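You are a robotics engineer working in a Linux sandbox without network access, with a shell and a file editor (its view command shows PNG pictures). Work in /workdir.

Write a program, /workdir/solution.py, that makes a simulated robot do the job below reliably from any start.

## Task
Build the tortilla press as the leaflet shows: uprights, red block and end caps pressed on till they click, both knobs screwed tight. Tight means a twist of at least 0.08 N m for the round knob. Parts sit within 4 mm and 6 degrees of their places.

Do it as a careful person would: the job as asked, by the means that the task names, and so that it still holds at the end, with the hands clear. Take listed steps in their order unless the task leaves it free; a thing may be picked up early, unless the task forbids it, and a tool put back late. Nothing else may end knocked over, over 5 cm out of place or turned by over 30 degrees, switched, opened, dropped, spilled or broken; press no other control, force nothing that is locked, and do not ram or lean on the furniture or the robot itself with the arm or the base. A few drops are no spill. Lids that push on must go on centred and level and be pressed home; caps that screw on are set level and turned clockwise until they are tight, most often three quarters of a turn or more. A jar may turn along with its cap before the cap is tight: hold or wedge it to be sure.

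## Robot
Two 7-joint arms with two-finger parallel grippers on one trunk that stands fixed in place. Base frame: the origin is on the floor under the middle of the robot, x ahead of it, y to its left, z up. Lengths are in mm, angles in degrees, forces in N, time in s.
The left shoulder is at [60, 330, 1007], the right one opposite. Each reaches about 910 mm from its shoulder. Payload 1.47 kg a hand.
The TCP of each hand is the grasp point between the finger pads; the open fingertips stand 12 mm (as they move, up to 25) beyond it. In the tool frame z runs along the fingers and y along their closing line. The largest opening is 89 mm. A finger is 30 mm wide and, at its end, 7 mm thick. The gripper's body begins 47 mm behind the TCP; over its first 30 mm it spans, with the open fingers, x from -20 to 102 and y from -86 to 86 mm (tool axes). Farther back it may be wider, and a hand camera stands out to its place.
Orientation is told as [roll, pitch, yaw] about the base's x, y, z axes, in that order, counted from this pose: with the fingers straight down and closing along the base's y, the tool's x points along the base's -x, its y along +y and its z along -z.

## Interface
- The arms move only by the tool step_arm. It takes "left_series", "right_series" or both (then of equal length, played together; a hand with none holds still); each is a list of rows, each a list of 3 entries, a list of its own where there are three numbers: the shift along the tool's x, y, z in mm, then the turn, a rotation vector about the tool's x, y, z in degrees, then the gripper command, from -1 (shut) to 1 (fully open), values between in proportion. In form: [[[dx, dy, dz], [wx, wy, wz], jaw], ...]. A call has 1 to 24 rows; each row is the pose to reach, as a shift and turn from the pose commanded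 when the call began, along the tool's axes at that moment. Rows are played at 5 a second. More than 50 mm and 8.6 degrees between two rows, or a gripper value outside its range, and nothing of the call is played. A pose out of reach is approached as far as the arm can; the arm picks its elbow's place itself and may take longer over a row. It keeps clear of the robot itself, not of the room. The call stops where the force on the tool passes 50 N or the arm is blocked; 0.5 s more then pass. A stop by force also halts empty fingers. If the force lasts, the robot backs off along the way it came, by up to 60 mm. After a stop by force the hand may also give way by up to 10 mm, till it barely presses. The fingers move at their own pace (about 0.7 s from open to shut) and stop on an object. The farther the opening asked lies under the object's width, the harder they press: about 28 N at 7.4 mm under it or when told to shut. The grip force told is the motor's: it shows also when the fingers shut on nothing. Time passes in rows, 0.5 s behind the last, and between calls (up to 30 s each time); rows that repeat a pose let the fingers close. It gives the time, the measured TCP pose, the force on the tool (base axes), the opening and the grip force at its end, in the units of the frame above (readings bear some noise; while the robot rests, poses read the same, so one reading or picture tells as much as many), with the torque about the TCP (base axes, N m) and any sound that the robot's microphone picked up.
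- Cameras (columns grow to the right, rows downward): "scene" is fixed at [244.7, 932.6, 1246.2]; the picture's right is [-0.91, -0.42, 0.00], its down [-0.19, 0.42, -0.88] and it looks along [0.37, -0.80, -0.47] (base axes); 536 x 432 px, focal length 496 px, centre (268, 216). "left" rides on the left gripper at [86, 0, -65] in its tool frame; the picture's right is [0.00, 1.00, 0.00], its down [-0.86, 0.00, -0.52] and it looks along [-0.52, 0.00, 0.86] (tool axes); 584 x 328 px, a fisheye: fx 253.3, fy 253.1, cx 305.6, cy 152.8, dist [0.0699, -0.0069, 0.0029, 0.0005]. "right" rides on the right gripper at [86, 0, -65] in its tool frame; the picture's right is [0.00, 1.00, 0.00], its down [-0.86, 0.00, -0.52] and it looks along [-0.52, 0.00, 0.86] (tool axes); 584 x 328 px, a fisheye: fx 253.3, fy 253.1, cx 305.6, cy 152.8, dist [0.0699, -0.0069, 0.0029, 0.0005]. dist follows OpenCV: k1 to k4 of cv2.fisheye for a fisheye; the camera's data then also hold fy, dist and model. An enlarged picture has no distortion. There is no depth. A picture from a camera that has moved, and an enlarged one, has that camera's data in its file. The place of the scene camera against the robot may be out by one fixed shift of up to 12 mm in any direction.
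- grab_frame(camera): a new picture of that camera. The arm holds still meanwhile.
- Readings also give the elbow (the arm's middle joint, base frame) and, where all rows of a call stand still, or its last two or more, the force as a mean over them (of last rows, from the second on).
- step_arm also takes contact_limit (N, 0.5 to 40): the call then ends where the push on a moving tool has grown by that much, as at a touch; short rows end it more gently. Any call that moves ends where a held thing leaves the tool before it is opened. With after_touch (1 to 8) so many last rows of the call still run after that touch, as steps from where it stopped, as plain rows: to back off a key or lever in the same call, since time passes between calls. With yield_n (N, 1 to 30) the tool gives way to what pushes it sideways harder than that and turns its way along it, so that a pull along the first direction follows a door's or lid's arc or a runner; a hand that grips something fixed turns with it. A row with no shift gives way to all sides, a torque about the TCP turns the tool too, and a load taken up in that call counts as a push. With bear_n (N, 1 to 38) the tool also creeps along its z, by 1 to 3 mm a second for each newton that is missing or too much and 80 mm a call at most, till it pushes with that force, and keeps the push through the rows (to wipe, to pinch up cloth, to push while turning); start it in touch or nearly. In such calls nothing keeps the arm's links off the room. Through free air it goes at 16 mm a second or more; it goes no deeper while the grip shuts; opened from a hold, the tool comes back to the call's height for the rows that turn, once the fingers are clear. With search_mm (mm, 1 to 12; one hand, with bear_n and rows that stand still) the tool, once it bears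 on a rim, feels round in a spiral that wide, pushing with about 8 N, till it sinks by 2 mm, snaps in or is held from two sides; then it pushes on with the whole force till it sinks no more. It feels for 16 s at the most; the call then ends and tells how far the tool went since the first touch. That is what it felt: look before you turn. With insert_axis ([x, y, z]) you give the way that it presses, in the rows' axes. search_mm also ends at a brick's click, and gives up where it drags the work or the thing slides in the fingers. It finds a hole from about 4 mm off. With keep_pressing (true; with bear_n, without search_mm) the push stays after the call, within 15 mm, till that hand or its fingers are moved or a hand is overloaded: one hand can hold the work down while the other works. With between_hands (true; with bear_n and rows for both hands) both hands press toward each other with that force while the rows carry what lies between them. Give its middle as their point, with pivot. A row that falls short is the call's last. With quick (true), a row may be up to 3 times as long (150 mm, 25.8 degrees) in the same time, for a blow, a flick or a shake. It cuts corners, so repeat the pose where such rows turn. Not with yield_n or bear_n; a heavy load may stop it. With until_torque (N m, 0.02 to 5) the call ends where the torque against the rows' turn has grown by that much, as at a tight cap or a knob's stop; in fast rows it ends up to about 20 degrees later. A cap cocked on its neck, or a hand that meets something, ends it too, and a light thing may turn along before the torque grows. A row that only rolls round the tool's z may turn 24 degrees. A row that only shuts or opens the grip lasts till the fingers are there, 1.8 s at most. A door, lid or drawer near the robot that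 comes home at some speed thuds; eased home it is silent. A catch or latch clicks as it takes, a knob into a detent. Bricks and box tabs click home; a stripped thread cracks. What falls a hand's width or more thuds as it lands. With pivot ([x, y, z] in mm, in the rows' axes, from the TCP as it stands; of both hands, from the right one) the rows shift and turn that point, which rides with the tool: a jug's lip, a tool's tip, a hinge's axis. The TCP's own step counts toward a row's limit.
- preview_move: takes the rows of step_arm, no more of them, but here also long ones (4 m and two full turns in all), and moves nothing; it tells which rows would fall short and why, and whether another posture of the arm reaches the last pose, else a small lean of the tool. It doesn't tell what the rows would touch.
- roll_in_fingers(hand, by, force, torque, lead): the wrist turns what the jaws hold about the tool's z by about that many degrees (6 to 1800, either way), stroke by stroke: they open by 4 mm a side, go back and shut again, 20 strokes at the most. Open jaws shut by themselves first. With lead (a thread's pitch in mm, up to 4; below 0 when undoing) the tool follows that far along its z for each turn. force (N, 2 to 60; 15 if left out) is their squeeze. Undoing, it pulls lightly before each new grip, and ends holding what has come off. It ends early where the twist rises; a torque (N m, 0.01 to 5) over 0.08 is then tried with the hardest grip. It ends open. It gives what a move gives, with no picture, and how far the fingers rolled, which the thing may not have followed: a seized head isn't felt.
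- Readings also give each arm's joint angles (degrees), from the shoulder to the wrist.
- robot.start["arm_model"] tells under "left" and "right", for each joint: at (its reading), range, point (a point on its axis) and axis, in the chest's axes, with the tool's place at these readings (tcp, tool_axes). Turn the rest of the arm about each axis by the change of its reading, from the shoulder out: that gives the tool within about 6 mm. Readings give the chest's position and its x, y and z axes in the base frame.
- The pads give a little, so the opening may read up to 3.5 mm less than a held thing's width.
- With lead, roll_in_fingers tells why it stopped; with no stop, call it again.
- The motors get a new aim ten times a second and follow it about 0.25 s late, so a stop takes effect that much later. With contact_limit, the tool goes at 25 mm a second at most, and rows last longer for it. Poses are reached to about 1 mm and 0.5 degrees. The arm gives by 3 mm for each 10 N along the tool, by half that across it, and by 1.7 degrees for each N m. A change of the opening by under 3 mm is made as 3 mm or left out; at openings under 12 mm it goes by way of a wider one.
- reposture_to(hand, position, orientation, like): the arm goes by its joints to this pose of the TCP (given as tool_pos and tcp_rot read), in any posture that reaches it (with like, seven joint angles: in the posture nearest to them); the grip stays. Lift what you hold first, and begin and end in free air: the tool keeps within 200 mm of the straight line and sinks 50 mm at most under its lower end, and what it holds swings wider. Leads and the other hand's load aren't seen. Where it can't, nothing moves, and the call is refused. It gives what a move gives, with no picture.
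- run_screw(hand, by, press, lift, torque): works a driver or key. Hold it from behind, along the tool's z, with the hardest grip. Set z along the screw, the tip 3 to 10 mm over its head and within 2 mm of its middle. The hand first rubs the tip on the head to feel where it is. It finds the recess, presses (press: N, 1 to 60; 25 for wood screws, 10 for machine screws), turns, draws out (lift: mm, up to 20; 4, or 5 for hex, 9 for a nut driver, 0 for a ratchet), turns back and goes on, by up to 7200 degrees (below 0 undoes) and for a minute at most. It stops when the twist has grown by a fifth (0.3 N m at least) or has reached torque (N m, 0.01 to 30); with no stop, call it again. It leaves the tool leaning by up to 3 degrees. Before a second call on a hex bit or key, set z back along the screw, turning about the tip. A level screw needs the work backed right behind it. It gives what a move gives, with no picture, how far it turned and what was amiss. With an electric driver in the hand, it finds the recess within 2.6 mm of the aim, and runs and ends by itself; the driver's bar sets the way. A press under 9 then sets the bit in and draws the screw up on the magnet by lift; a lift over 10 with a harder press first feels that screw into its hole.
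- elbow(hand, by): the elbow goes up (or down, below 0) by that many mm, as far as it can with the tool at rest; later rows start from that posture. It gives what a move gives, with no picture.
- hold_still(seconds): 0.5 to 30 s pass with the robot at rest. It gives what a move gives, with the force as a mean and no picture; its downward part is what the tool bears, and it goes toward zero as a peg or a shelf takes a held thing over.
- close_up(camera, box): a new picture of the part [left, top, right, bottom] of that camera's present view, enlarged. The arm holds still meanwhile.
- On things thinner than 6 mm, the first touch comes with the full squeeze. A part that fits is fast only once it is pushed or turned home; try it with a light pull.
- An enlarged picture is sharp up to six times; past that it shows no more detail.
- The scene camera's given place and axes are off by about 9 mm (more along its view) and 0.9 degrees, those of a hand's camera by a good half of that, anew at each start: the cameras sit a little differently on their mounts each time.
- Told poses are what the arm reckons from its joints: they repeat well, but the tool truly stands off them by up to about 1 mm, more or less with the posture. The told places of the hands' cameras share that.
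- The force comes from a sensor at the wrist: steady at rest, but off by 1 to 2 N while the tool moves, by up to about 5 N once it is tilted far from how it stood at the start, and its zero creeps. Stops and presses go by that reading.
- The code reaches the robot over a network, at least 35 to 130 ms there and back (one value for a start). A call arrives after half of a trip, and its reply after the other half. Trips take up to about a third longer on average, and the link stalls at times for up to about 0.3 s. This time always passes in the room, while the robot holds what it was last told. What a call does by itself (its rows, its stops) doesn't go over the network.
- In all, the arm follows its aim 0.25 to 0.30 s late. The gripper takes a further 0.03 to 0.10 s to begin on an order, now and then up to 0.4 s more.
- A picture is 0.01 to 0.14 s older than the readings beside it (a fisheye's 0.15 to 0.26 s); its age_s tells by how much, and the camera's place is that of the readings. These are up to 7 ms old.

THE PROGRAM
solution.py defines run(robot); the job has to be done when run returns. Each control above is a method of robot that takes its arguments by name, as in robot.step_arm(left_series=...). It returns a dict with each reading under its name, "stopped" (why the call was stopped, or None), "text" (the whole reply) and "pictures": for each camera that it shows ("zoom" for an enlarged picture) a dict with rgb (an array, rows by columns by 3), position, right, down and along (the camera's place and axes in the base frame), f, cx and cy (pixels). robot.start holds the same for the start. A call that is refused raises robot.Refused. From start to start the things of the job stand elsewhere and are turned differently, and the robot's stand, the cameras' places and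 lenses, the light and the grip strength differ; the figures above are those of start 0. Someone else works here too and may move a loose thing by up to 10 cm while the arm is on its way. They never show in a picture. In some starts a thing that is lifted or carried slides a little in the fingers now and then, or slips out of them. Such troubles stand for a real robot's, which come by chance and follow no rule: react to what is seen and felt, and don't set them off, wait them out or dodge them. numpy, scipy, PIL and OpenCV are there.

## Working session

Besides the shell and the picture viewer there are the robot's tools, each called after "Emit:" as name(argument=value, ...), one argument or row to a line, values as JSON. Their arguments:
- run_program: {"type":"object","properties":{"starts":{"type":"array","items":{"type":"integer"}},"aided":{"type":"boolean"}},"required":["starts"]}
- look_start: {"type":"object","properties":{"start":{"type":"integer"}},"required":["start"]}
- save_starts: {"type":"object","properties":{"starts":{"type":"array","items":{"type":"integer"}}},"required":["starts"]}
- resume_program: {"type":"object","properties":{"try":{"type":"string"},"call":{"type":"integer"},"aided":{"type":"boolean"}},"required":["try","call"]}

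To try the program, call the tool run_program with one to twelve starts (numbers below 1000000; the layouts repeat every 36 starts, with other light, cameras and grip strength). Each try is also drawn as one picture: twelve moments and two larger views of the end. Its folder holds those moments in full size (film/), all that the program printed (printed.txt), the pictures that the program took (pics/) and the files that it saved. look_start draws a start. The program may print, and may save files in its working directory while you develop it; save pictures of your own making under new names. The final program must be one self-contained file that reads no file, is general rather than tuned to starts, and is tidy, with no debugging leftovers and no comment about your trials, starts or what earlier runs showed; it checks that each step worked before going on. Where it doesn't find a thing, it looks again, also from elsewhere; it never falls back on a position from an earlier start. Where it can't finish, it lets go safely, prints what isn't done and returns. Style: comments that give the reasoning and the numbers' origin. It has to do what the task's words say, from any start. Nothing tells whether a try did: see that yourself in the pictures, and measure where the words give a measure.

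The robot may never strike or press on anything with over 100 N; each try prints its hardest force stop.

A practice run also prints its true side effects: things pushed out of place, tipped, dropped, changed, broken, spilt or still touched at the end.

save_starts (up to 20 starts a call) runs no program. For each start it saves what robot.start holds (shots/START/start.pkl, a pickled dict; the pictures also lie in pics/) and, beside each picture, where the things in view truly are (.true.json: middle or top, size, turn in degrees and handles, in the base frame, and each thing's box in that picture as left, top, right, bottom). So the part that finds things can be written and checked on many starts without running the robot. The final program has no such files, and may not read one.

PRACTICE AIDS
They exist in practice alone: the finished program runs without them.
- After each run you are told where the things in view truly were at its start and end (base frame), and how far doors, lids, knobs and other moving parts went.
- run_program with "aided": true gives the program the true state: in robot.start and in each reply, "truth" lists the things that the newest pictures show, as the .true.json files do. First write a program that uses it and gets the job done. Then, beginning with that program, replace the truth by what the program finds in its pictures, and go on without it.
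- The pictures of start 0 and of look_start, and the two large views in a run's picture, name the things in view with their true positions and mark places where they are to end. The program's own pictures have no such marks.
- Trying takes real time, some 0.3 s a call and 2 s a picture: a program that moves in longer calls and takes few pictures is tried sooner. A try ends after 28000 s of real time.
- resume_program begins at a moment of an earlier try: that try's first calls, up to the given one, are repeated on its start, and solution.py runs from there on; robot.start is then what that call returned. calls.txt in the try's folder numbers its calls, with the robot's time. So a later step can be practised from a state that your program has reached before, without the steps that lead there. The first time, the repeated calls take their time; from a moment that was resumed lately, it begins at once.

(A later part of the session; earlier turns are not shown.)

```bash
cd /workdir && sed -n 1,330p src/i_hands.py
```

```text
# ----------------------------------------------------------------------------
# Looking about
# ----------------------------------------------------------------------------
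class Eyes:
    """Looks for things with the hands' cameras, and keeps the bench up to date."""

    def __init__(self, link, bench):
        self.link, self.bench, self.arms = link, bench, link.arms
        self.centre = None      # where the base was found; the kit is laid out round it
        # Of the present step: from where it has been watched, how often it has failed, and the clicks before it.
        self.watched, self.failures, self.clicks = [], 0, 0

    @property
    def free(self):
        return [arm for arm in self.arms if not arm.held and not arm.busy]

    def go(self, arm, T, then=None):
        """Travels to T, with the other hand out of the way unless it is at work."""
        other = arm.other
        near = min(np.linalg.norm((other.pose - P)[:2, 3]) for P in (T, arm.pose, (T + arm.pose) / 2))
        if near < 420 and not other.busy:
            park(self.bench, other)
        travel(self.bench, arm, T, then)

    def viewpoint(self, arm, point, distance, bearing=None, slant=25):
        """A tool pose from which the camera sees a point from that far, slant degrees off the vertical,
        and if it can, from the given bearing; else from farther and lower. Returns its cost too."""
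        best = (np.inf, None)
        for farther in (0, 60, 130, 210):
            options = []
            for twist, tilt in itertools.product(range(0, 360, 15), (-30, -15, 0, 15, 30)):
                # The camera sees from 5 to 42 degrees off the fingers' line, with the picture's middle at 31.
                R, wanted = turn(Z, twist) @ turn(Y, -tilt) @ DOWN, max(slant, min(slant + farther / 8, 55))
                slope = np.clip(wanted, tilt + 5, tilt + 42)
                eye = point + (distance + farther) * turn(Z, twist) @ turn(Y, -slope) @ Z
                cost = abs(slope - wanted) / 8 + ((slope - tilt - 25) / 20) ** 2 + gap(pose(rotation=R), arm.pose)[1] / 180
                if bearing is not None:
                    cost += (wrap(twist + 180 - bearing) / 30) ** 2
                options.append((cost + farther / 20, pose(eye - R @ CAMERA_MOUNT[:3, 3], R)))
            tools = np.array([T for _, T in options])
            costs = vec(*(cost for cost, _ in options)) + arm_cost(arm, tools)
            costs[self.bench.hand_room(arm, tools, FULL_OPENING) < 15] = np.inf
            best = min(best, (costs.min(), tools[costs.argmin()]), key=lambda option: option[0])
            if best[0] < 5 + farther / 20:
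                break
        return best

    def look_from(self, arm, point, radius, distance, bearing=None, slant=25):
        cost, T = self.viewpoint(arm, point, distance, bearing, slant)
        if not np.isfinite(cost):
            raise Trouble(f"the {arm.side} camera cannot get a view")
        arm.asked_opening = FULL_OPENING
        self.go(arm, T)
        return arm.look(point, radius)

    def look_at(self, point, radius, distance, bearing=None, slant=25):
        """The same, with the free hand that is better placed."""
        arm = min(self.free, key=lambda arm: self.viewpoint(arm, point, distance, bearing, slant)[0] + gap(arm.pose, pose(point))[0] / 250)
        return self.look_from(arm, point, radius, distance, bearing, slant)

    def find_base(self):
        """Looks from where the hands stand, and if need be from other places at that height."""
        for shift in ((0, 0), (60, -120), (-40, 240), (100, -120)):
            results = []
            for arm in self.arms:
                if any(shift):
                    arm.move(arm.within_reach(shifted(arm.pose, (shift[0], arm.sign * shift[1], 0))))
                results.append(base_in(arm.look(apply(arm.pose @ CAMERA_MOUNT, 300 * Z), 270)))
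            quality, T = best_of(results)
            if quality > 0.55:
                base = Thing(BASE, pose(T[:3, 3], turn(Z, heading(T[:3, 0]))))
                base.seat, self.centre, self.bench.table = np.eye(4), T[:3, 3], T[2, 3] - BASE_HEIGHT
                self.bench.things.append(base)
                return
        raise Trouble("the base is nowhere to be seen")

    def calibrate(self, arm):
        """Finds how the camera truly sits on the hand, from views of the base with the hand turned and tilted.
        Returns the base's pose."""
        bench, middle = self.bench, self.bench.press[:3, 3]
        toward = heading(arm.shoulder - middle)
        views, near = [], []
        for distance, bearing, slant in ((320, 50, 20), (270, 70, 60), (300, 140, 25), (320, 215, 0)):
            views.append(self.look_from(arm, middle, 175, distance, toward + arm.sign * bearing, slant))
            if bearing < 90:    # facing away from the robot, the black fingers have something light behind them
                near.append(arm.look(arm.pose[:3, 3], 68))
                near[-1].hands = []
        score, T, error = mount_from(views, near, bench.press)
        arm.mount_error = arm.mount_error @ error
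        log("calibrate", arm.side, pp(T), score, np.round(difference(arm.mount_error, np.eye(4)), 2).tolist())  # DEBUG
        if score < 0.5:
            raise Trouble(f"the {arm.side} camera's pictures of the base do not agree")
        bench.press = T
        white = np.median([sample(view.blurred(3), view.project(T[None, None, :3, 3]))[0, 0] for view in views], 0)
        arm.white = white / white.mean()
        return T

    def scan(self, spots, slant=0):
        """A chart from pictures of these spots on the table, 480 mm wide each."""
        spots = np.array([(x, y, self.bench.table + 10) for x, y in spots])
        views = [self.look_at(spot, 240, 340, 0 if slant == 0 else 180, slant) for spot in spots]
        return Chart(views, spots.min(0) - 240, spots.max(0) + (330, 240, 0), self.bench.table + 20)

    def survey(self):
        """Finds the kit and what else stands about. The parts lie up to 530 mm to either side of the base."""
        ring = ((-70, 220), (-70, 440), (130, 440), (130, 220))
        chart = self.scan([self.centre[:2] + (x, side * y) for side in (1, -1) for x, y in ring])
        find_furniture(self.bench, chart)
        for shape, count in KIT.items():
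            search(self.bench, chart, shape, count, self.bench.table + vec(0, 5, 10))
        find_clutter(self.bench, chart)
        overlay("survey a", chart.views[:4], [(t.shape, t.T) for t in self.bench.things])  # DEBUG
        overlay("survey b", chart.views[4:], [(t.shape, t.T) for t in self.bench.things])  # DEBUG

    def floors(self, near):
        """The heights that a part may lie on there: table, board, half on each, base and plate."""
        on_press = np.linalg.norm(near[:2] - self.bench.press[:2, 3]) < 300
        return self.bench.table + vec(0, 5, 10, BASE_HEIGHT, BASE_HEIGHT + 14)[:5 if on_press else 3]

    def inspect(self, thing):
        """Looks at a thing from near by, from as many sides as it takes to be sure how it lies."""
        shape, views, quality = thing.shape, [], 0
        middle = np.r_[thing.middle[:2], min(thing.middle[2], self.bench.table + 60)]
        reach = shape.radius + 30
        for bearing in (215, 140, 285, 70, 0):
            views.append(self.look_at(middle, reach, 130 + 0.9 * shape.radius, bearing, 38))
            if len(views) < 2:
                continue
            chart = Chart(views, middle - reach, middle + reach, middle[2])
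            results = [settle(self.bench, thing, thing.T, views)] + candidates(self.bench, chart, thing, 1, self.floors(middle))
            quality, T = best_of(results)
            # Only its hole tells one end of an upright or a cap from the other.
            spots = np.concatenate([shape.seen_spots(apply(inv(T), view.camera[:3, 3])) for view in views])
            told = shape not in (CHEEK, POST, CAP) or COLOURS.index("hole") in spots[:, 3]
            if (quality > SURE and told) or (quality < LIKELY and len(views) > 2):
                break
        log("inspect", shape.name, len(views), quality, pp(T), gap(T, thing.T))  # DEBUG
        overlay("inspect " + shape.name, views, [(shape, T)], 0.5)  # DEBUG
        if quality > LIKELY + 0.05:
            thing.T, thing.sure = T, True

    def hunt(self, shape, near):
        """Searches for a missing part round a place, then all over the table from other places than before."""
        areas = [[near[:2] + (x, y) for x, y in ((-40, 70), (60, -70))]] if near is not None else []
        areas += [[self.centre[:2] + (x, y) for y in ys for x in (-110, 110)] for ys in ((-110, 110), (330, 560), (-330, -560))]
        count = len(self.bench.every(shape))
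        for slant, spots in itertools.product((0, 25), areas):
            search(self.bench, self.scan(spots, slant), shape, KIT[shape] - count, self.floors(np.mean(spots, 0)))
            if len(self.bench.every(shape)) > count:
                return
        self.bench.phantoms.clear()
        raise Trouble(f"a {shape.name} is nowhere to be seen")

    def make_sure(self, shape):
        """Sees to it that all loose parts of a shape are known, and how they lie."""
        bench = self.bench
        for _ in range(8):
            doubtful = [thing for thing in bench.loose(shape) if not thing.sure]
            if doubtful:
                self.inspect(doubtful[0])
                if not doubtful[0].sure:
                    bench.things.remove(doubtful[0])
                    bench.phantoms.append((shape, doubtful[0].middle))
                    self.hunt(shape, doubtful[0].middle)
            elif len(bench.every(shape)) < KIT[shape]:
                self.hunt(shape, None)
            else:
                return
        raise Trouble(f"a {shape.name} cannot be made out")

    def group(self, things, spread):
        """Mounted things as one body, in the press frame."""
        level = pose(self.bench.press[:3, 3], turn(Z, heading(self.bench.press[:3, 0])))
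        return Body([(thing.shape, thing.seat) for thing in things], level, spread, self.bench.screens(things, level[:3, 3]))

    def fit_press(self, views):
        """Measures where the press stands, as this camera sees it from here. Tells whether it was seen.
        A fit has a reach of about 5 mm, so a poor one is begun anew from places round about."""
        tries = []
        for x, y in sorted(itertools.product((0, -8, 8), repeat=2), key=np.linalg.norm):
            frame = self.group(self.bench.frame, (3, 3, 1.5, 0.2, 0.2, 1.5))
            frame.T = frame.start = frame.T @ pose((x, y, 0))
            fit_all([frame], views, (6, 3, 1.5))
            tries.append((frame.score, frame.T))
            if frame.score > 0.6:
                break
        score, T = best_of(tries)
        log("  press", difference(T, self.bench.press), score, len(tries))  # DEBUG
        if score > 0.42:
            self.bench.press = T
        return score > 0.42

    def find_press(self):
        """Searches for the press round its last place, in case it has been moved."""
        bench = self.bench
        yaw, members = heading(bench.press[:3, 0]), [(thing.shape, thing.seat) for thing in bench.mounted]
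        for slant, aside in ((0, 60), (25, 130)):
            chart = self.scan([bench.press[:2, 3] + (0, y) for y in (aside, -aside)], slant)
            guesses = chart.guesses(BASE, Z, [bench.table], 4, (yaw - 60, yaw + 60), members)
            fits = [fit(members, T, chart.views, (5, 5, 1, 0.2, 0.2, 3), (8, 4, 2)) for _, T in guesses + [(0, bench.press)]]
            score, T = best_of(fits)
            log("find press", score, difference(T, bench.press), [g[0] for g in guesses], [f[0] for f in fits])  # DEBUG
            overlay("find press", chart.views, [(s, T @ p) for s, p in members])  # DEBUG
            if score > 0.45:
                bench.press = T
                return
        raise Trouble("the base is nowhere to be seen")


# ----------------------------------------------------------------------------
# Picking up, putting down and pressing
# ----------------------------------------------------------------------------
GIVE, SIDE_GIVE = 0.4, 0.15     # mm by which an arm gives for each N, along a push and across it
ROLL_OPENING = 39.0     # between two strokes on a knob
KNOB_HOLD = 23.5        # the fingertips' height over a knob's foot; its head reaches from 19 to 32 mm


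class Hands(Eyes):
    def grasp(self, plan):
        arm, thing = plan.arm, plan.thing
        back = pose((0, 0, -APPROACH))
        size = thing.shape.radius + 20
        # Two looks on the way in, a good 30 degrees apart, fix its place to some tenths of a mm.
        ready = thing.T @ plan.tool @ back
        arm.asked_opening = FULL_OPENING
        aside = [arm.within_reach(shifted(ready @ pose((x, 0, -20)), 65 * Z)) for x in (-60, -30, 0)]
        self.go(arm, aside[np.argmax(np.minimum(self.bench.hand_room(arm, np.array(aside), FULL_OPENING), 20))], thing.T @ plan.tool)
        views = [arm.look(thing.middle, size)]
        arm.asked_opening = plan.opening
        travel(self.bench, arm, ready)
        views.append(arm.look(thing.middle, size))
        quality, T = judge(self.bench, thing, thing.T, views, (3, 3, 2, 3, 3, 3), (5, 2.5, 1.5))
        # Highlights on rounded edges feign a tilt of some degrees, so lying flat is given the benefit of the doubt.
        up = max(thing.shape.rests, key=lambda up: T[2, :3] @ up)
        if angle(T[:3, :3] @ up, Z) < 9:
            level = pose(np.r_[T[:2, 3], thing.T[2, 3]], aligning(T[:3, :3] @ up, Z) @ T[:3, :3])
            flat = judge(self.bench, thing, level, views, (2, 2, 0.3, 0.1, 0.1, 2), (4, 2.5, 1.5))
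            log("  flat", flat[0], quality, difference(T, flat[1]))  # DEBUG
            quality, T = flat if flat[0] > quality - 0.04 else (quality, T)
        log("  pick fit", quality, difference(T, thing.T))  # DEBUG
        overlay("pick " + thing.shape.name, views, [(thing.shape, T)], 0.6)  # DEBUG
        if quality < LIKELY or gap(T, thing.T)[0] > 6:
            raise Trouble(f"the {thing.shape.name} is not where it was")
        thing.T = T
        tool = T @ plan.tool
        arm.follow(line_poses(arm.pose, tool @ pose((0, 0, -14)), 12))
        if arm.move(tool, 3, contact_limit=7):
            log("  touched at", difference(arm.pose, tool), arm.force)  # DEBUG
            if gap(arm.pose, tool)[0] > 4:
                arm.move(tool @ back)
                raise Trouble(f"the fingers met something on the way to the {thing.shape.name}")
            arm.shift(1.5 * Z)
        there = arm.pose
        arm.grip(0)
        log("  grip", arm.opening, plan.width, difference(there, tool))  # DEBUG
        if not -4.5 < arm.opening - plan.width < 2:
            arm.grip(plan.opening)
            arm.move(tool @ back)
            raise Trouble(f"the fingers did not close on the {thing.shape.name}")
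        # The pads centre and square the part; along them it stays where it lay.
        miss = (inv(tool) @ there)[:3, 3] * (1, 0, 1)
        arm.held, arm.in_hand, arm.width = thing, shifted(plan.in_hand, -miss), arm.opening
        arm.taken_from = T

    def let_go(self, arm):
        thing, arm.held = arm.held, None
        thing.sure = False
        arm.grip(arm.width + RELEASE_PLAY + 1.5)
        arm.move(arm.pose @ pose((0, 0, -APPROACH)), 12)
        return thing

    def best_twin(self, arm, goal):
        """Of the poses in which the held part looks the same at its goal, the one that suits the hand."""
        twins = np.array(arm.held.shape.twins)
        slack = Goal(goal.T, goal.way_in, goal.lean_limit + 15, goal.watch)
        costs = slack.costs(self.bench, arm, arm.held, (twins @ inv(arm.in_hand))[None], [arm.width])[0]
        tools = goal.T @ twins @ inv(arm.in_hand)
        turning = [gap(T, arm.pose)[1] / 200 for T in tools]
        return twins[np.argmin(np.minimum(costs, 50 + np.minimum(arm_cost(arm, tools), 50)) + turning)]

    def put_down(self, arm, goal):
        T = goal.T @ self.best_twin(arm, goal)
        tool = T @ inv(arm.in_hand)
        self.go(arm, shifted(tool, 25 * Z), tool)
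        if not arm.move(shifted(tool, 4 * Z), 2, contact_limit=3):
            arm.move(shifted(tool, -4 * Z), 0.7, contact_limit=2.5)
        log("  put down", difference(arm.pose, tool), arm.force)  # DEBUG
        self.let_go(arm).T = T

    def lay_aside(self, arm):
        """Puts the held part down on a free spot, whichever way up suits the hand. Large parts,
        and those that have to be taken just as they lay on their board, go back where they came from."""
        if arm.held.shape in (PLATE, LEVER, LONG_PIN, SHORT_PIN, CAP) and not engaged(arm.held.shape, inv(self.bench.press) @ arm.taken_from):
            return self.put_down(arm, Goal(arm.taken_from))
        tools = (np.array(arm.held.shape.twins) @ inv(arm.in_hand))[None]
        places = [Goal(place.T, lean_limit=LEAN_LIMIT + 10) for place in stopovers(self.bench, arm.held)]
        self.put_down(arm, min(places, key=lambda place: place.costs(self.bench, arm, arm.held, tools, [arm.width]).min()))

    def take(self, shape, goal):
        """Gets a part of this shape into a hand, so that it can go to the goal. Returns the arm."""
        shun = []
        for _ in range(8):
            self.make_sure(shape)
            plan = plan_move(self.bench, self.arms, self.bench.loose(shape), goal, shun)
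            if plan is None:
                raise Trouble(f"no hand can take the {shape.name}")
            log("plan", shape.name, plan.arm.side, plan.cost, pp(plan.thing.T @ plan.tool), plan.opening, plan.goal is goal or pp(plan.goal.T))  # DEBUG
            try:
                self.grasp(plan)
                plan.arm.follow([shifted(plan.arm.pose, up * Z) for up in (6, 12, 24, 45)])
                if plan.goal is goal:
                    return plan.arm
                self.put_down(plan.arm, plan.goal)
            except Trouble as trouble:
                log("TROUBLE", trouble)  # DEBUG
                if plan.arm.held:
                    raise
                shun.append(plan.thing.T @ plan.tool)
            plan.thing.sure = False
        raise Trouble(f"the {shape.name} cannot be taken as needed")

    def held_body(self, arm, slide=(0, 0, 0)):
        """The held part as a body. It can slide along the pads and turn on them: x, z and the angle."""
        pads = pose((0, 0, tip_reach(arm.width) - 8))
        T = arm.pose @ pads @ pose((slide[0], 0, slide[1]), turn(Y, slide[2]))
        return Body([(arm.held.shape, inv(pads) @ arm.in_hand)], T, (2, 0.5, 2, 0.6, 3, 0.6),
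                    self.bench.screens([arm.held], T[:3, 3]), T[:3, :3])
```

```bash
cd /workdir && sed -n 330,620p src/i_hands.py
```

```text
    def watch(self, arm, hosts, tool, spot, radius):
        """Takes the other hand to where its camera best adds to what this hand's own will see of the held part
        and the hosts, with the tool at a pose. Sides that have been tried for this seat count less.
        Tells whether there was such a place."""
        bodies = [self.held_body(arm), self.group(hosts, (1, 1, 1, 1, 1, 1))]
        bodies[0].T = tool @ inv(arm.pose) @ bodies[0].T
        bodies[1].screens = self.bench.screens(hosts + [arm.held], spot) + [(arm.held.shape, tool @ arm.in_hand)]

        def knowledge(eye, whole):
            hand = (hand_shape(arm.width, whole), tool)
            return np.linalg.inv(sum(body.doubt(eye, hand, spot, radius) for body in bodies))

        own, options = np.eye(6) / 9 + knowledge(apply(tool, CAMERA_MOUNT[:3, 3]), False), []
        distance = 200 + radius
        for bearing, slant in itertools.product(range(0, 360, 20), (50, 68)):
            cost, T = self.viewpoint(arm.other, spot, distance, bearing, slant)
            if cost < 16:
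                doubt = np.diag(np.linalg.inv(own + knowledge(apply(T, CAMERA_MOUNT[:3, 3]), True)))
                error = np.sqrt(doubt[:3].sum() + 0.15 * doubt[3:].sum())
                tried = sum(np.linalg.norm(T[:3, 3] - place) < 110 for place in self.watched)
                options.append((error + 0.03 * cost + 0.3 * tried, T))
        arm.other.asked_opening = FULL_OPENING
        for cost, T in sorted(options, key=lambda option: option[0])[:8:2]:
            log("  watch", cost, pp(T), np.sqrt(np.diag(np.linalg.inv(own))))  # DEBUG
            self.watched.append(T[:3, 3])
            with contextlib.suppress(Trouble):
                self.go(arm.other, T)
                return True
        log("  no watch")  # DEBUG
        return False

    def compare(self, arm, hosts, spot, radius, gripped, watched):
        """Measures the held part and the hosts together, in pictures from both hands that show both, so that the
        errors of cameras and arms cancel. gripped: how the part sat at first. Returns the hosts' press frame."""
        bench, shape = self.bench, arm.held.shape
        aside, own = [arm.other.look(spot, radius)] if watched else [], [arm.look(spot, radius)]
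        arm.in_hand = gripped
        tries = [self.held_body(arm, slide) for slide in itertools.product((0, -7, 7), (0, 7), (0, -12, 12))]
        for body in tries:
            fit_all([body], aside or own, (6, 3, 1.5))
        slid, part = max(tries, key=lambda body: body.score), self.held_body(arm)
        log("  slid", tries[0].score, slid.score, difference(slid.T, part.T))  # DEBUG
        part.T = tries[0].T
        if slid.score > tries[0].score + 0.08:
            part.T = part.start = slid.T
        host = self.group(hosts, (1.2, 1.2, 1.2, 0.2, 0.2, 0.4) if hosts == bench.frame else (2, 2, 1.2, 0.5, 0.5, 2))
        moves = fit_all([part, host], aside + own, (5, 2.5, 1.2), each_shaky(aside, 1.3))
        in_hand = inv(arm.pose) @ part.T @ part.members[0][1]
        log("  compare", difference(in_hand, gripped), part.score, "host", difference(host.T, host.start), host.score, "cam", [difference(T, np.eye(4)) for T in moves])  # DEBUG
        overlay("compare " + shape.name, aside + own, [(s, body.T @ p) for body in (part, host) for s, p in body.members])  # DEBUG
        if host.score < 0.35:
            raise Trouble("the press is not where it was")
        if part.score < 0.35:
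            raise Trouble(f"the {shape.name} does not sit in the fingers as it should")
        arm.in_hand, arm.held.T = in_hand, arm.pose @ in_hand
        return host.T

    def line_up(self, arm, hosts, seat, way, lean_limit, tip, radius):
        """Brings the held part to the start of its way in. Returns the tool's pose for the part at its seat."""
        frame, gripped = self.bench.press, arm.in_hand
        seat = seat @ self.best_twin(arm, Goal(frame @ seat, frame[:3, :3] @ way, lean_limit, tip))
        spot = apply(frame, apply(seat, tip) - way + 4 * unit(way))

        def tool(back=0):
            return frame @ shifted(seat, -back * way) @ inv(arm.in_hand)

        # It is first checked from 45 mm higher, where neither a slide nor a moved press does harm.
        self.go(arm, arm.within_reach(shifted(tool(1), 45 * Z)), tool())
        arm.busy = True
        watched = self.watch(arm, hosts, tool(1), spot, radius)
        frame = self.compare(arm, hosts, spot + 25 * Z, radius + 25, gripped, watched)
        for _ in range(3):
            before = tool()
            travel(self.bench, arm, tool(1), tool())
            frame = self.compare(arm, hosts, spot, radius, gripped, watched)
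            if max(gap(tool(), before)) < 2:
                break
        park(self.bench, arm.other)
        arm.busy = False
        return tool()

    def advance(self, arm, tool, way, stops, limit, jolt=0):
        """Goes toward a tool pose along a unit vector, halting so many mm short of it, till the push has grown by
        limit, or by jolt more while it moves. The arm is off by about 0.5 mm anew after each move,
        so only half of each error is put right. Returns how many mm are left."""
        idle = arm.force
        for short in stops:
            error = difference(arm.pose, tool)
            error[:3] -= (error[:3] @ way) * way
            # While the tool moves, the sensor is off by up to 2 N.
            stopped = arm.move(nudged(shifted(tool, -short * way), error / 2), 1.2, contact_limit=max(limit + jolt, 3))
            log("   advance", short, inv(pose(rotation=self.bench.press[:3, :3]))[:3, :3] @ difference(arm.pose, tool)[:3], difference(arm.pose, tool)[3:], arm.force - idle, bool(stopped))  # DEBUG
            if stopped or (idle - arm.force) @ way > limit:
                break
            if np.linalg.norm(np.cross(arm.pose[:3, 3] - tool[:3, 3], way)) > 3:
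                raise Trouble(f"the {arm.side} arm cannot keep to its line")
        return (tool[:3, 3] - arm.pose[:3, 3]) @ way

    def feel_in(self, arm, tool, way):
        """Lets the held part feel round for the hole on whose rim it has landed."""
        reply = arm.stay(3, bear_n=9, search_mm=3, insert_axis=(arm.pose[:3, :3].T @ way).tolist())
        log("   feel in", reply["stopped"], difference(arm.pose, tool), arm.force)  # DEBUG
        arm.check_hold()
        return (tool[:3, 3] - arm.pose[:3, 3]) @ way

    @contextlib.contextmanager
    def way_out(self, arm):
        """If what is done in here goes wrong, the hand goes back the way it came.
        A part that sticks is left where it is, or it would drag the press along."""
        start, idle = arm.pose, arm.force
        try:
            yield
        except Trouble:
            self.ease({arm: idle})
            back = unit((start - arm.pose)[:3, 3])
            for T in line_poses(arm.pose, start, 9):
                arm.move(T, 4)
                if arm.held and (idle - arm.force) @ back > 3 + 5 * back[2]:
                    self.ease({arm: idle})
                    self.let_go(arm)
                    break
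            raise

    def step(self, hands, shifts):
        """Shifts the hands together. The second row lets the forces settle."""
        self.link.call("step_arm", **{hand.side + "_series": hand.rows([shifted(hand.pose, shift)] * 2)
                                      for hand, shift in zip(hands, shifts)})

    def ease(self, idle):
        """Takes the load off the hands; idle holds the force that each reads when free.
        Two hands have to ease off together, or the one would shove the press."""
        for _ in range(8):
            forces = np.array([hand.force - free for hand, free in idle.items()])
            if np.linalg.norm(forces, axis=1).max() > 3:
                self.step(idle, 1.3 * SIDE_GIVE * forces)
                log("   ease", [hand.force - free for hand, free in idle.items()])  # DEBUG

    def press_down(self, top):
        """Presses with shut fingertips on a point of the press, given in its frame, till there is a click."""
        bench = self.bench
        tools = np.array([bench.press @ pose(top + tip_reach(0) * Z, hand_rotation(twist)) for twist in (0, 180)])
        costs = [np.minimum(arm_cost(arm, tools), 99) + [max(gap(T, arm.pose)) / 100 for T in tools] for arm in self.arms]
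        a, k = np.unravel_index(np.argmin(costs), (2, 2))
        arm, tool = self.arms[a], tools[k]
        arm.asked_opening = 0
        self.go(arm, shifted(tool, 30 * Z), tool)
        idle = {arm: arm.force}
        with self.way_out(arm):
            if self.advance(arm, tool, -Z, (14, -4), 4) < 20 and self.link.clicks == self.clicks:
                self.squeeze(-Z, idle)
        arm.shift(35 * Z)

    def pusher(self, arm, point, way):
        """Takes a hand with shut fingertips near a point, to push it along a level way. Returns the pose at the touch."""
        bench, tools, back = self.bench, [], pose((0, 0, -110))
        for twist, bearing, tilt in itertools.product(range(0, 360, 30), range(-75, 76, 15), (15, 25, 35, 45, 55)):
            R = hand_rotation(twist, tilt * np.cross(turn(Z, bearing) @ way, Z))
            ahead = R.T @ way
            # The tips are 30 x 14 mm. A corner of them touches, or the whole of an edge that lies square to the way.
            touch = np.r_[(15, 7) * np.tanh(6 * ahead[:2]), tip_reach(0)]
            depth = np.abs(ahead[:2]) @ (15, 7) - ahead[:2] @ touch[:2]
            tools.append(pose(point - R @ touch - depth * way, R))
        tools = np.array(tools)
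        near = pose(-14 * way) @ tools
        apart = np.minimum(*(bench.hand_room(arm, stack, 0, bench.things) for stack in (tools, near @ back)))
        costs = arm_cost(arm, tools) + arm_cost(arm, near @ back) / 2 + 0.3 / np.maximum(tools[:, :3, 2] @ way, 0.01)
        costs += np.where((bench.hand_room(arm, near, 0) > 8) & (apart > 5), 50 / np.maximum(apart, 1), np.inf)
        arm.asked_opening = 0
        for k in np.argsort(costs)[:30:5]:
            log("  pusher", costs[k], pp(tools[k]), apart[k])  # DEBUG
            with contextlib.suppress(Trouble):
                if np.isfinite(costs[k]):
                    # It comes along its fingers: straight above, the other arm's wrist may be in the way.
                    self.go(arm, near[k] @ back, tools[k])
                    travel(bench, arm, near[k])
                    return tools[k]
        raise Trouble(f"the {arm.side} hand cannot get there to push")

    @contextlib.contextmanager
    def backing(self, arm, point, way):
        """Meanwhile the other hand's fingertips hold a point of the press against this hand's push along a way.
        Gives the forces that the hands read when free."""
        other, arm.busy = arm.other, True
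        tool = self.pusher(other, point, -way)
        idle = {arm: arm.force, other: other.force}
        try:
            self.advance(other, tool, -way, (7, -3), 2.5)
            yield idle
        finally:
            self.ease(idle)
            other.follow([shifted(other.pose, 14 * way) @ pose((0, 0, -back)) for back in (0, 40, 80)])
            arm.busy = False

    def squeeze(self, way, idle):
        """Pushes along a way in small steps till there is a click. idle: for the hand that pushes,
        and for one that holds against it, the force that it reads when free. Under load an arm strays aside,
        which would cock the part and shove the press, so each step yields to the sideways force."""
        ways = np.array([way, -way][:len(idle)])
        for _ in range(26):
            forces = np.array([hand.force - free for hand, free in idle.items()])
            push, *holds = pushes = -(forces * ways).sum(1)
            log("   squeeze", forces, [hand.pose[:3, 3] for hand in idle], self.link.clicks - self.clicks)  # DEBUG
            if self.link.clicks > self.clicks or push > 40:      # push fits take up to about 35 N
                break
            # Holding with 2 N more keeps a pin's head on its upright.
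            lengths = vec(1.5, *(np.clip(GIVE * (push + 2 - hold) + 1.5 * (push > 3), -2, 3) for hold in holds))
            self.step(idle, lengths[:, None] * ways + np.clip(SIDE_GIVE * (forces + pushes[:, None] * ways), -1.2, 1.2))
        self.ease(idle)

    def stroke(self, arm, knob, place):
        """The longest run of tool poses at a place, clockwise 3 degrees apart, in which the parted fingers have room.
        Between the lever and the post, the plate's knob leaves them about 40 degrees."""
        tools = np.array([pose(place, hand_rotation(twist)) for twist in range(720, 0, -3)])
        free = (self.bench.hand_room(arm, tools, ROLL_OPENING + 2, [knob]) > 0) & (np.abs(arm.posture(tools)[1]) < 150)
        runs = [np.arange(k, k + np.argmin(np.r_[free[k:k + 57], False])) for k in range(120)]
        return tools[min(runs, key=lambda run: arm_cost(arm, tools[run]).max(initial=0) - len(run) / 4)]

    def screw(self, knob, floor, shift):
        """Screws a knob down to a floor, stroke by stroke, draws it aside by shift and tightens it once more.
        Its thread takes 6 turns of 1 mm. The twist is about twice the 0.08 N m that the task asks for."""
        def place():
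            return np.r_[knob.T[:2, 3], floor + KNOB_HOLD + tip_reach(30)]

        strokes = {arm: self.stroke(arm, knob, place()) for arm in self.arms}
        arm = min(self.arms, key=lambda arm: arm_cost(arm, strokes[arm]).max(initial=0) - len(strokes[arm]) / 4)
        stroke = strokes[arm]
        log("  stroke", arm.side, len(stroke), [len(s) for s in strokes.values()])  # DEBUG
        if len(stroke) < 6:
            raise Trouble("there is no room to turn the knob")
        arm.asked_opening = ROLL_OPENING
        self.go(arm, shifted(stroke[0], 42 * Z), stroke[-1])
        views = [arm.look(knob.middle, 40)]
        arm.move(shifted(stroke[0], 22 * Z))
        views.append(arm.look(knob.middle, 40))
        upright = pose(np.r_[knob.T[:2, 3], floor + 3])
        score, knob.T = fit(alone(KNOB), upright, views, (2, 2, 3, 0.3, 0.3, 0.1), (6, 3, 1.5))
        log("  knob", score, difference(knob.T, upright))  # DEBUG
        overlay("screw", views, [(KNOB, knob.T)], 0.6)  # DEBUG
        if score < 0.45:
            raise Trouble("the knob is not on its stud")
        stroke = pose(place() - stroke[0, :3, 3]) @ stroke
        height, by, rolled, stops = np.clip(knob.T[2, 3] - floor, 0, 6), 3 * (len(stroke) - 1), 0, 0
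        try:
            while stops < 2:
                if rolled > 3400 or arm.move(shifted(stroke[0], max(height - rolled / 360, 0) * Z), 6, contact_limit=8):
                    raise Trouble("the knob does not get tight")
                if stops:
                    arm.grip(0)
                    self.nudge(arm, shifted(arm.pose, shift))
                    stroke, shift, arm.asked_opening = pose(shift) @ stroke, 0 * Z, ROLL_OPENING
                reply = self.link.call("roll_in_fingers", hand=arm.side, by=by, torque=0.15, lead=1)
                rolled += max(reply["fingers rolled"], 15)
                stops = stops + 1 if "twist" in (reply["stopped"] or "") else 0
                log("   rolled", rolled, reply["stopped"], arm.force)  # DEBUG
        finally:
            arm.shift(45 * Z, 12)

    def nudge(self, arm, tool):
        """Makes a short move exactly; each try ends up to 0.7 mm off its aim."""
        for _ in range(4):
            if np.linalg.norm((arm.pose - tool)[:2, 3]) > 0.4:
                arm.move(tool, 1, contact_limit=12)
                log("   nudge", difference(arm.pose, tool), arm.force)  # DEBUG

    def measure(self, things, spot, radius, bearings):
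        """Looks at the press from the given sides of it, and measures how it stands and how the things lie on it."""
        bench = self.bench
        for lost in (False, True):
            if lost:
                self.find_press()
            views = [self.look_at(apply(bench.press, spot), radius, 120 + radius, heading(bench.press[:3, 0]) + bearing, 30)
                     for bearing in bearings]
            if self.fit_press(views):
                break
        bodies = [self.group(bench.frame, (1, 1, 1, 0.2, 0.2, 0.4))]
        for thing in things:    # each may have swung about its hinge
            hinge = pose(apply(thing.seat, HINGES[thing.shape]))
            tries = [Body([(thing.shape, inv(hinge) @ thing.seat)], bench.press @ hinge @ pose(rotation=turn(Z, yaw)),
                          (2, 1.5, 0.7, 0.4, 0.5, 1.5), bench.screens([thing], thing.middle)) for yaw in (0, -2, 2)]
            fit_all(tries, views, (5, 2.5, 1.5))
            bodies.append(max(tries, key=lambda body: body.score))
        fit_all(bodies, views, (2.5, 1.2), each_shaky(views))
        overlay("measure", views, [(s, body.T @ p) for body in bodies for s, p in body.members])  # DEBUG
        for thing, body in zip(things, bodies[1:]):
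            log("  measure", thing.shape.name, body.score, pp(inv(SEATS[thing.shape][0]) @ inv(bodies[0].T) @ body.T @ body.members[0][1]), bodies[0].score)  # DEBUG
            if body.score < 0.35:
                raise Trouble(f"the {thing.shape.name} is not where it was put")
            thing.seat = inv(bodies[0].T) @ body.T @ body.members[0][1]
        bench.press = bodies[0].T
```

```bash
cd /workdir && cat src/j_base.py src/k_job.py
```

```text
# ----------------------------------------------------------------------------
# Setting the base straight
# ----------------------------------------------------------------------------
# Turned so, the cheeks are on the side of the left board and the posts on that of the right one,
# where they lie, and pins and caps go in just as they lie on their board, along the robot's x.
WORK_HEADING = -90
BASE_RIM = np.array([(x, y, -BASE_HEIGHT + 6) for x in np.linspace(-140, 140, 15) for y in np.linspace(-85, 85, 9)
                     if abs(x) == 140 or abs(y) == 85])


def base_room(bench, poses):
    points = apply_each(np.array(poses), BASE_RIM)
    return bench.room(points, bench.every(BASE), table=False).min(1)


def work_place(bench):
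    """Where the base is best built on: as near as the boards show the table to reach, but no nearer than
    560 mm, where a leaning hand would crowd the trunk; between the shoulders; and clear of everything."""
    nearest = min(board.T[0, 3] for board in bench.every(PLATE_BOARD, LEVER_BOARD)) - 80
    spots = np.array([(nearest + x, y, bench.press[2, 3]) for x in range(0, 130, 10) for y in range(-160, 161, 10)])
    poses = [pose(spot, turn(Z, WORK_HEADING)) for spot in spots]
    leaflets = [np.maximum(leaflet.T[0, 3] - spots[:, 0], 0) for leaflet in bench.every(LEAFLET)]
    cost = np.abs(spots[:, 0] - 560) / 40 + np.abs(spots[:, 1] + 20) / 60 + np.maximum(45 - base_room(bench, poses), 0) / 6
    cost += sum(np.maximum(190 - distance, 0) / 20 for distance in leaflets)
    return poses[np.argmin(cost)]


def base_path(bench, goal):
    """Poses that slide the base to the goal. It turns where it has most room: here, there, or on a spot between."""
    start = bench.press
    yaw, by = heading(start[:3, 0]), wrap(heading(goal[:3, 0]) - heading(start[:3, 0]))
    middle, options = (start[:3, 3] + goal[:3, 3]) / 2, []
    vias = [middle + (x, y, 0) for x in range(-30, 61, 30) for y in range(-90, 91, 30)] + [middle, start[:3, 3], goal[:3, 3]]
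    for via, turning, (first, second) in itertools.product(vias, (by, by - 360 * np.sign(by)), ((0, 1), (0.5, 0.5))):
        stops = [(start[:3, 3], 0), (via, first), (via, second), (goal[:3, 3], 1)]
        poses = []
        for (a, s), (b, t) in itertools.pairwise(stops):
            count = int(np.ceil(max(np.linalg.norm(b - a) / 10, abs(turning) * (t - s) / 4)))
            poses += [pose(a + k * (b - a), turn(Z, yaw + turning * (s + k * (t - s)))) for k in np.arange(1, count + 1) / max(count, 1)]
        # Dragged by one end it strays by up to 15 mm.
        options.append((len(poses) + 0.3 * np.maximum(25 - base_room(bench, poses), 0).sum(), poses))
    return min(options, key=lambda option: option[0])[1]


def slide_base(hands):
    """Drags the base by the web between two mortises, stroke by stroke, looking after each."""
    bench = hands.bench
    goal = work_place(bench)
    log("work place", pp(goal))  # DEBUG
    for _ in range(9):
        distance, turning = gap(bench.press, goal)
        if distance < 20 and turning < 7:
            return
        path = np.array([bench.press] + base_path(bench, goal))
        options = []
        for arm, (x, y), twist in itertools.product(hands.arms, ((-HINGE_X, CHEEK_Y), (HINGE_X, POST_Y)), (0, 180)):
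            grip = pose((x, 0, 7), hand_rotation(twist))
            costs = arm_cost(arm, path @ grip)
            costs[1:][np.abs(np.diff(arm.posture(path @ grip)[1])) > 90] = np.inf
            costs[bench.hand_room(arm, path @ grip, 2 * y - 14, bench.every(BASE)) < 5] = np.inf
            count = min(np.isfinite(np.cumsum(costs)).sum(), 32)
            if count > 1:
                options.append((costs[:count].mean() - count, arm, grip, 2 * y - 18.8, count))
        if not options:
            raise Trouble("no hand can take hold of the base")
        _, arm, grip, web, count = min(options, key=lambda option: option[0])
        # The fingers are 13 mm thick in an 18.8 mm mortise: 2.5 mm off the web they have play both ways.
        arm.asked_opening = web + 5
        hands.go(arm, shifted(bench.press @ grip, 45 * Z))
        if not hands.fit_press([arm.look(apply(bench.press, grip[:3, 3] * (1, 0, 0)), 80)]):
            hands.find_press()
            continue
        arm.move(shifted(bench.press @ grip, 24 * Z), 12)
        if arm.move(bench.press @ grip, 3, contact_limit=8):
            arm.shift(45 * Z)
            continue
        arm.grip(0)
        stopped = arm.follow(list(path[1:count] @ grip))
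        log("drag", arm.side, count, len(path), stopped, arm.opening, arm.force)  # DEBUG
        arm.grip(web + 5)
        # The gripped end went with the hand, but the base lags by some degrees about it.
        end = pose(np.r_[arm.pose[:2, 3], bench.press[2, 3]], turn(Z, heading((arm.pose @ inv(grip))[:3, 0])))
        guesses = [end @ pose(rotation=turn(Z, lag)) @ pose(grip[:3, 3] * (-1, 0, 0)) for lag in range(-15, 16, 3)]
        bench.press = guesses[5]
        arm.shift(45 * Z, 8)
        view = hands.look_from(arm, bench.press[:3, 3], 190, 330)
        screens = bench.screens(bench.every(BASE), end[:3, 3])
        score, bench.press = best_of(fit(alone(BASE), T, [view], (8, 8, 1, 0.2, 0.2, 4), (10, 5, 2), screens) for T in guesses)
        log("base at", pp(bench.press), score)  # DEBUG
        if score < 0.5:
            hands.find_press()
        overlay("base", [view], [(BASE, bench.press)])  # DEBUG
    raise Trouble("the base could not be set straight")


# ----------------------------------------------------------------------------
# The steps of the leaflet
# ----------------------------------------------------------------------------
class Builder(Hands):
    def started(self, shape, seat):
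        """A loose part of this shape that an earlier attempt has left on its way into the seat, or None."""
        if len(self.free) == 2:
            self.make_sure(shape)
            for thing in self.bench.loose(shape):
                if engaged(shape, inv(self.bench.press) @ thing.T, [seat]):
                    return thing
        return None

    def fetch(self, shape, hosts, seat, way, lean_limit, tip, radius):
        """Takes a part and lines it up before its seat on the hosts. way: how it goes in, in the press frame;
        tip: its point that leads. Returns the arm, the tool's pose at the seat, and the way's direction."""
        press = self.bench.press
        holding = [arm for arm in self.arms if arm.held]
        arm = holding[0] if holding else self.take(shape, Goal(press @ seat, press[:3, :3] @ way, lean_limit, tip))
        checkpoint(self.link, self.bench, "taken " + shape.name)  # DEBUG
        tool = self.line_up(arm, hosts, seat, way, lean_limit, tip, radius)
        return arm, tool, self.bench.press[:3, :3] @ unit(way)

    def mount(self, thing, seat):
        thing.seat, thing.T = seat, self.bench.press @ seat

    def push_on(self, shape, seat):
        """Sets an upright or the block 11 mm into its hole, lets it drop the rest of the way, and presses it home."""
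        hosts = self.bench.every(PLATE) if shape is BLOCK else self.bench.frame
        seat, (foot, top) = hosts[0].seat @ seat, np.sort(shape.corners[:, 2])[[0, -1]]
        thing = self.started(shape, seat)
        if not thing:
            arm, tool, way = self.fetch(shape, hosts, shifted(seat, (ENTRY[shape] - 11) * Z), -18 * Z, 55, foot * Z, 60)
            with self.way_out(arm):
                left = self.advance(arm, tool, way, (14.5, 12.5, 8, 0), 8)
                if left > 8:
                    left = self.feel_in(arm, tool, way)
                if left > 8:
                    raise Trouble(f"the {shape.name} does not go into its hole")
            thing = self.let_go(arm)
        thing.T = self.bench.press @ seat
        self.press_down(apply(seat, top * Z))
        if self.link.clicks == self.clicks:
            raise Trouble(f"the {shape.name} did not click")
        self.mount(thing, seat)

    def lay(self, shape, seat):
        """Lays the plate or the lever between its uprights. Caught on one, it turns in the fingers at 3 N."""
        thing = self.started(shape, seat)
        if not thing:
            arm, tool, way = self.fetch(shape, self.bench.frame, seat, -39 * Z, 16, HINGES[shape], 100)
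            with self.way_out(arm):
                for aside in (0, 1.3, -1.3, 2.6, -2.6):     # the uprights leave it 1 mm to either side
                    beside = shifted(tool, aside * self.bench.press[:3, 1])
                    arm.move(shifted(beside, -37 * way), 2)
                    left = self.advance(arm, beside, way, (34, 31, 28, 16, 6, 2.5, -3), 2)
                    if left < 24:
                        break
                if left > 6:
                    raise Trouble(f"the {shape.name} does not go between the uprights")
            thing = self.let_go(arm)
        self.mount(thing, seat)
        try:
            self.straighten(thing, 0.9)
        except Trouble:
            thing.seat = None
            raise

    def straighten(self, thing, play):
        """Sees to it that the plate or the lever lies within play mm of its hinge line and 1.5 mm of the middle line.
        Between their uprights both can swing by 3 degrees."""
        bench, shape = self.bench, thing.shape
        seat, hinge = SEATS[shape][0], HINGES[shape]
        points = np.array([hinge, hinge * (-0.6, 0, 1)])
        for tries in range(4):
            self.measure([thing], apply(seat, hinge * (0.3, 0, 1)), 135, (-90, 90))
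            errors = apply(thing.seat, points) - apply(seat, points)
            log("  errors", errors)  # DEBUG
            if abs(errors[0, 0]) < play + 0.2 * tries and abs(errors[1, 1]) < 1.5 + 0.3 * tries:
                return
            plan = plan_move(bench, self.free, [thing], Goal(bench.press @ seat, 0 * Z, 31), stops=False)
            if plan is None or tries == 3:
                break
            self.grasp(plan)
            shift = apply(bench.press, apply(seat, points)) - apply(bench.press, apply(thing.seat, points))
            swing = np.degrees((errors[1, 1] - errors[0, 1]) / (points[0, 0] - points[1, 0]))
            pivot = apply(thing.T, hinge)
            tool = pose(pivot + shift[0] * (1, 1, 0), turn(Z, swing)) @ pose(-pivot) @ plan.arm.pose
            self.nudge(plan.arm, tool)
            self.let_go(plan.arm)
            self.mount(thing, seat)
        raise Trouble(f"the {shape.name} does not lie straight")

    def pin(self, shape, seat):
        """Slides a pin through two uprights and what lies between them, halfway between their holes."""
        bench, length = self.bench, shape.corners[:, 2].max()
        host, = bench.every(PLATE if shape is LONG_PIN else LEVER)
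        thing, way = self.started(shape, seat), bench.press[:3, 1]
        if self.failures and not thing:
            self.straighten(host, 0.6)
        if thing:   # it is in the first hole already, so fingertips will do
            arm = self.free[int(thing.middle[1] < 0)]
            left = (apply(bench.press @ seat, 0 * Z) - thing.T[:3, 3]) @ way
            tool = shifted(self.pusher(arm, apply(thing.T, -16 * Z), way), left * way)
        else:
            aim = shifted(seat, 0.5 * (apply(host.seat, HINGES[host.shape]) - seat[:3, 3]) * X)
            arm, tool, way = self.fetch(shape, bench.frame, aim, (length + 7) * Y, 20, length * Z, 80)
            left = length
        stops = np.r_[left + 4, left + 1.5, np.arange(left - 4, 3, -9.5), -1]
        with self.way_out(arm):
            # Pushed at one end, the whole press slides at about 4 N. More takes the other hand behind it.
            left = self.advance(arm, tool, way, stops, 3, 3)
            if left > 3:
                arm.shift(-1.5 * way, 2)
                with self.backing(arm, apply(bench.press, (seat[0, 3], 85, -9)), way) as idle:
                    for _ in range(3):
                        if left > 3 and not thing:
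                            left = self.feel_in(arm, tool, way)
                            self.ease(idle)
                        if left > 3:
                            left = self.advance(arm, tool, way, stops[stops < left - 1], 9)
            if left > 3:
                raise Trouble(f"the {shape.name} does not go through")
        if thing:
            arm.move(shifted(arm.pose, -12 * way) @ pose((0, 0, -30)))
        self.mount(thing or self.let_go(arm), seat)

    def cap(self, shape, seat):
        """Presses a cap onto the end of its pin, while the other hand backs the pin's head."""
        bench = self.bench
        pin = min(bench.every(LONG_PIN, SHORT_PIN), key=lambda pin: gap(pin.seat, seat)[0])
        thing, way = self.started(CAP, seat), -bench.press[:3, 1]
        if thing:   # it hangs on the pin already, so fingertips will do
            arm = self.arms[int(thing.middle[1] < 0)]
            tool = self.pusher(arm, apply(thing.T, 18 * Z), way)
            stops = (8, -3)
        else:
            arm, tool, way = self.fetch(CAP, bench.frame, seat, -19 * Y, 20, 0 * Z, 45)
            stops = (16, 13.5, 9, 4, -2)
        with self.way_out(arm), self.backing(arm, apply(pin.T, -16 * Z), way) as idle:
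            checkpoint(self.link, self.bench, "backed")  # DEBUG
            left = self.advance(arm, tool, way, stops, 4)
            if left > 10 and not thing:
                left = self.feel_in(arm, tool, way)
            if left > 10:
                raise Trouble("the cap does not go onto its pin")
            self.squeeze(way, idle)
        if thing:
            arm.move(shifted(arm.pose, -12 * way) @ pose((0, 0, -30)))
        thing = thing or self.let_go(arm)
        if self.link.clicks == self.clicks:
            raise Trouble("the cap did not click")
        self.mount(thing, seat)
        self.measure([], 0 * Z, 150, (-90,))

    def knob(self, shape, seat):
        """Sets a knob on its stud and screws it tight. The plate and the lever can swing by some mm on their pins,
        so each is drawn straight by its knob; the plate first, as it takes the lever along."""
        bench = self.bench
        host, = bench.every(LEVER if seat[2, 3] > 50 else PLATE)

        def find_stud():
            self.measure(bench.every(PLATE, LEVER), vec(-10, 0, 45), 150, (-90, 90))
            return host.seat @ inv(SEATS[host.shape][0]) @ seat

        stud = find_stud()
        thing = self.started(KNOB, stud)
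        if not thing:
            arm, tool, way = self.fetch(KNOB, [host], shifted(stud, 6 * Z), -12 * Z, 32, 0 * Z, 45)
            with self.way_out(arm):     # the stud's first 4 to 5 mm go in freely
                left = self.advance(arm, tool, way, (9, 6.5, 3, -3), 3)
                if left > 3:
                    left = self.feel_in(arm, tool, way)
                if left > 3:
                    raise Trouble("the knob does not go onto its stud")
            thing = self.let_go(arm)
            checkpoint(self.link, self.bench, "knob set")  # DEBUG
        for _ in range(3):
            self.screw(thing, (bench.press @ stud)[2, 3], (seat - stud)[1, 3] * bench.press[:3, 1])
            stud = find_stud()
            thing.T = bench.press @ stud
            log("  stud off", (stud - seat)[:3, 3])  # DEBUG
            if abs((stud - seat)[1, 3]) < 1.6:
                return self.mount(thing, stud)
        raise Trouble(f"the {host.shape.name} does not lie straight")

    def look_round(self):
        self.bench.things.clear()
        self.find_base()
        left, right = (self.calibrate(arm) for arm in self.arms)
        if max(gap(left, right)) > 5:
            for arm in self.arms:
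                arm.mount_error = np.eye(4)
            raise Trouble("the two cameras do not agree on the base")
        self.bench.press = nudged(left, difference(right, left) / 2)
        self.bench.table = self.bench.press[2, 3] - BASE_HEIGHT
        self.survey()
        for shape in KIT:   # a part that is taken to lie elsewhere might be run into, or have another laid on it
            with contextlib.suppress(Trouble):
                self.make_sure(shape)

    def steps(self):
        """What is to be done, in the leaflet's order: a name and a function for each step."""
        yield "finding the kit", self.look_round
        yield "setting the base straight", functools.partial(slide_base, self)
        names = {CAP: ("the short pin's cap", "the long pin's cap"), KNOB: ("the plate's knob", "the lever's knob")}
        order = ((CHEEK, self.push_on), (POST, self.push_on), (PLATE, self.lay), (LONG_PIN, self.pin), (BLOCK, self.push_on),
                 (LEVER, self.lay), (SHORT_PIN, self.pin), (CAP, self.cap), (KNOB, self.knob))
        for shape, step in order:
            usual = [f"the {which} {shape.name}" for which in ("first", "second")] if KIT[shape] > 1 else [f"the {shape.name}"]
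            for name, seat in zip(names.get(shape, usual), SEATS[shape]):
                yield name, functools.partial(step, shape, seat)

    def attempt(self, name, step):
        """Does a step, and tells whether it worked. After a failure it looks at the press anew;
        after each three, a held part is laid down and taken again."""
        self.watched, self.clicks = [], self.link.clicks
        for self.failures in range(9):
            try:
                if self.failures and self.bench.every(*KIT):
                    self.measure([], 0 * Z, 170, (-90,))
                for arm in self.arms:
                    if arm.held and self.failures and self.failures % 3 == 0:
                        self.lay_aside(arm)
                step()
                return True
            except Exception as trouble:    # whatever went wrong, the hands have to be looked after
                print(f"{name}: {trouble}")
                log("TROUBLE", name, trouble if isinstance(trouble, Trouble) else traceback.format_exc(limit=-3))  # DEBUG
                stop_on_trouble()  # DEBUG
                for arm in self.arms:
                    arm.busy = False
        return False

    def leave(self):
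        """Puts down what is still held, and takes both hands clear."""
        for arm in self.arms:
            with contextlib.suppress(Trouble):
                if arm.held:
                    self.lay_aside(arm)
            with contextlib.suppress(Trouble):
                if arm.held:    # then on whatever is under it
                    arm.shift((self.bench.table - arm.pose[2, 3]) * Z, 3, contact_limit=3)
                    self.let_go(arm)
            with contextlib.suppress(Trouble):
                if self.bench.things:
                    park(self.bench, arm)


def run(robot):
    builder = Builder(Link(robot), Bench())
    steps = list(builder.steps())
    builder, steps = resumed(builder, steps)  # DEBUG
    while steps and builder.attempt(*steps[0]):
        checkpoint(builder.link, builder.bench, steps[0][0].replace("'", ""))  # DEBUG
        steps.pop(0)
    builder.leave()
    print("Not done: " + ", ".join(name for name, _ in steps) if steps else "The press is built.")
```

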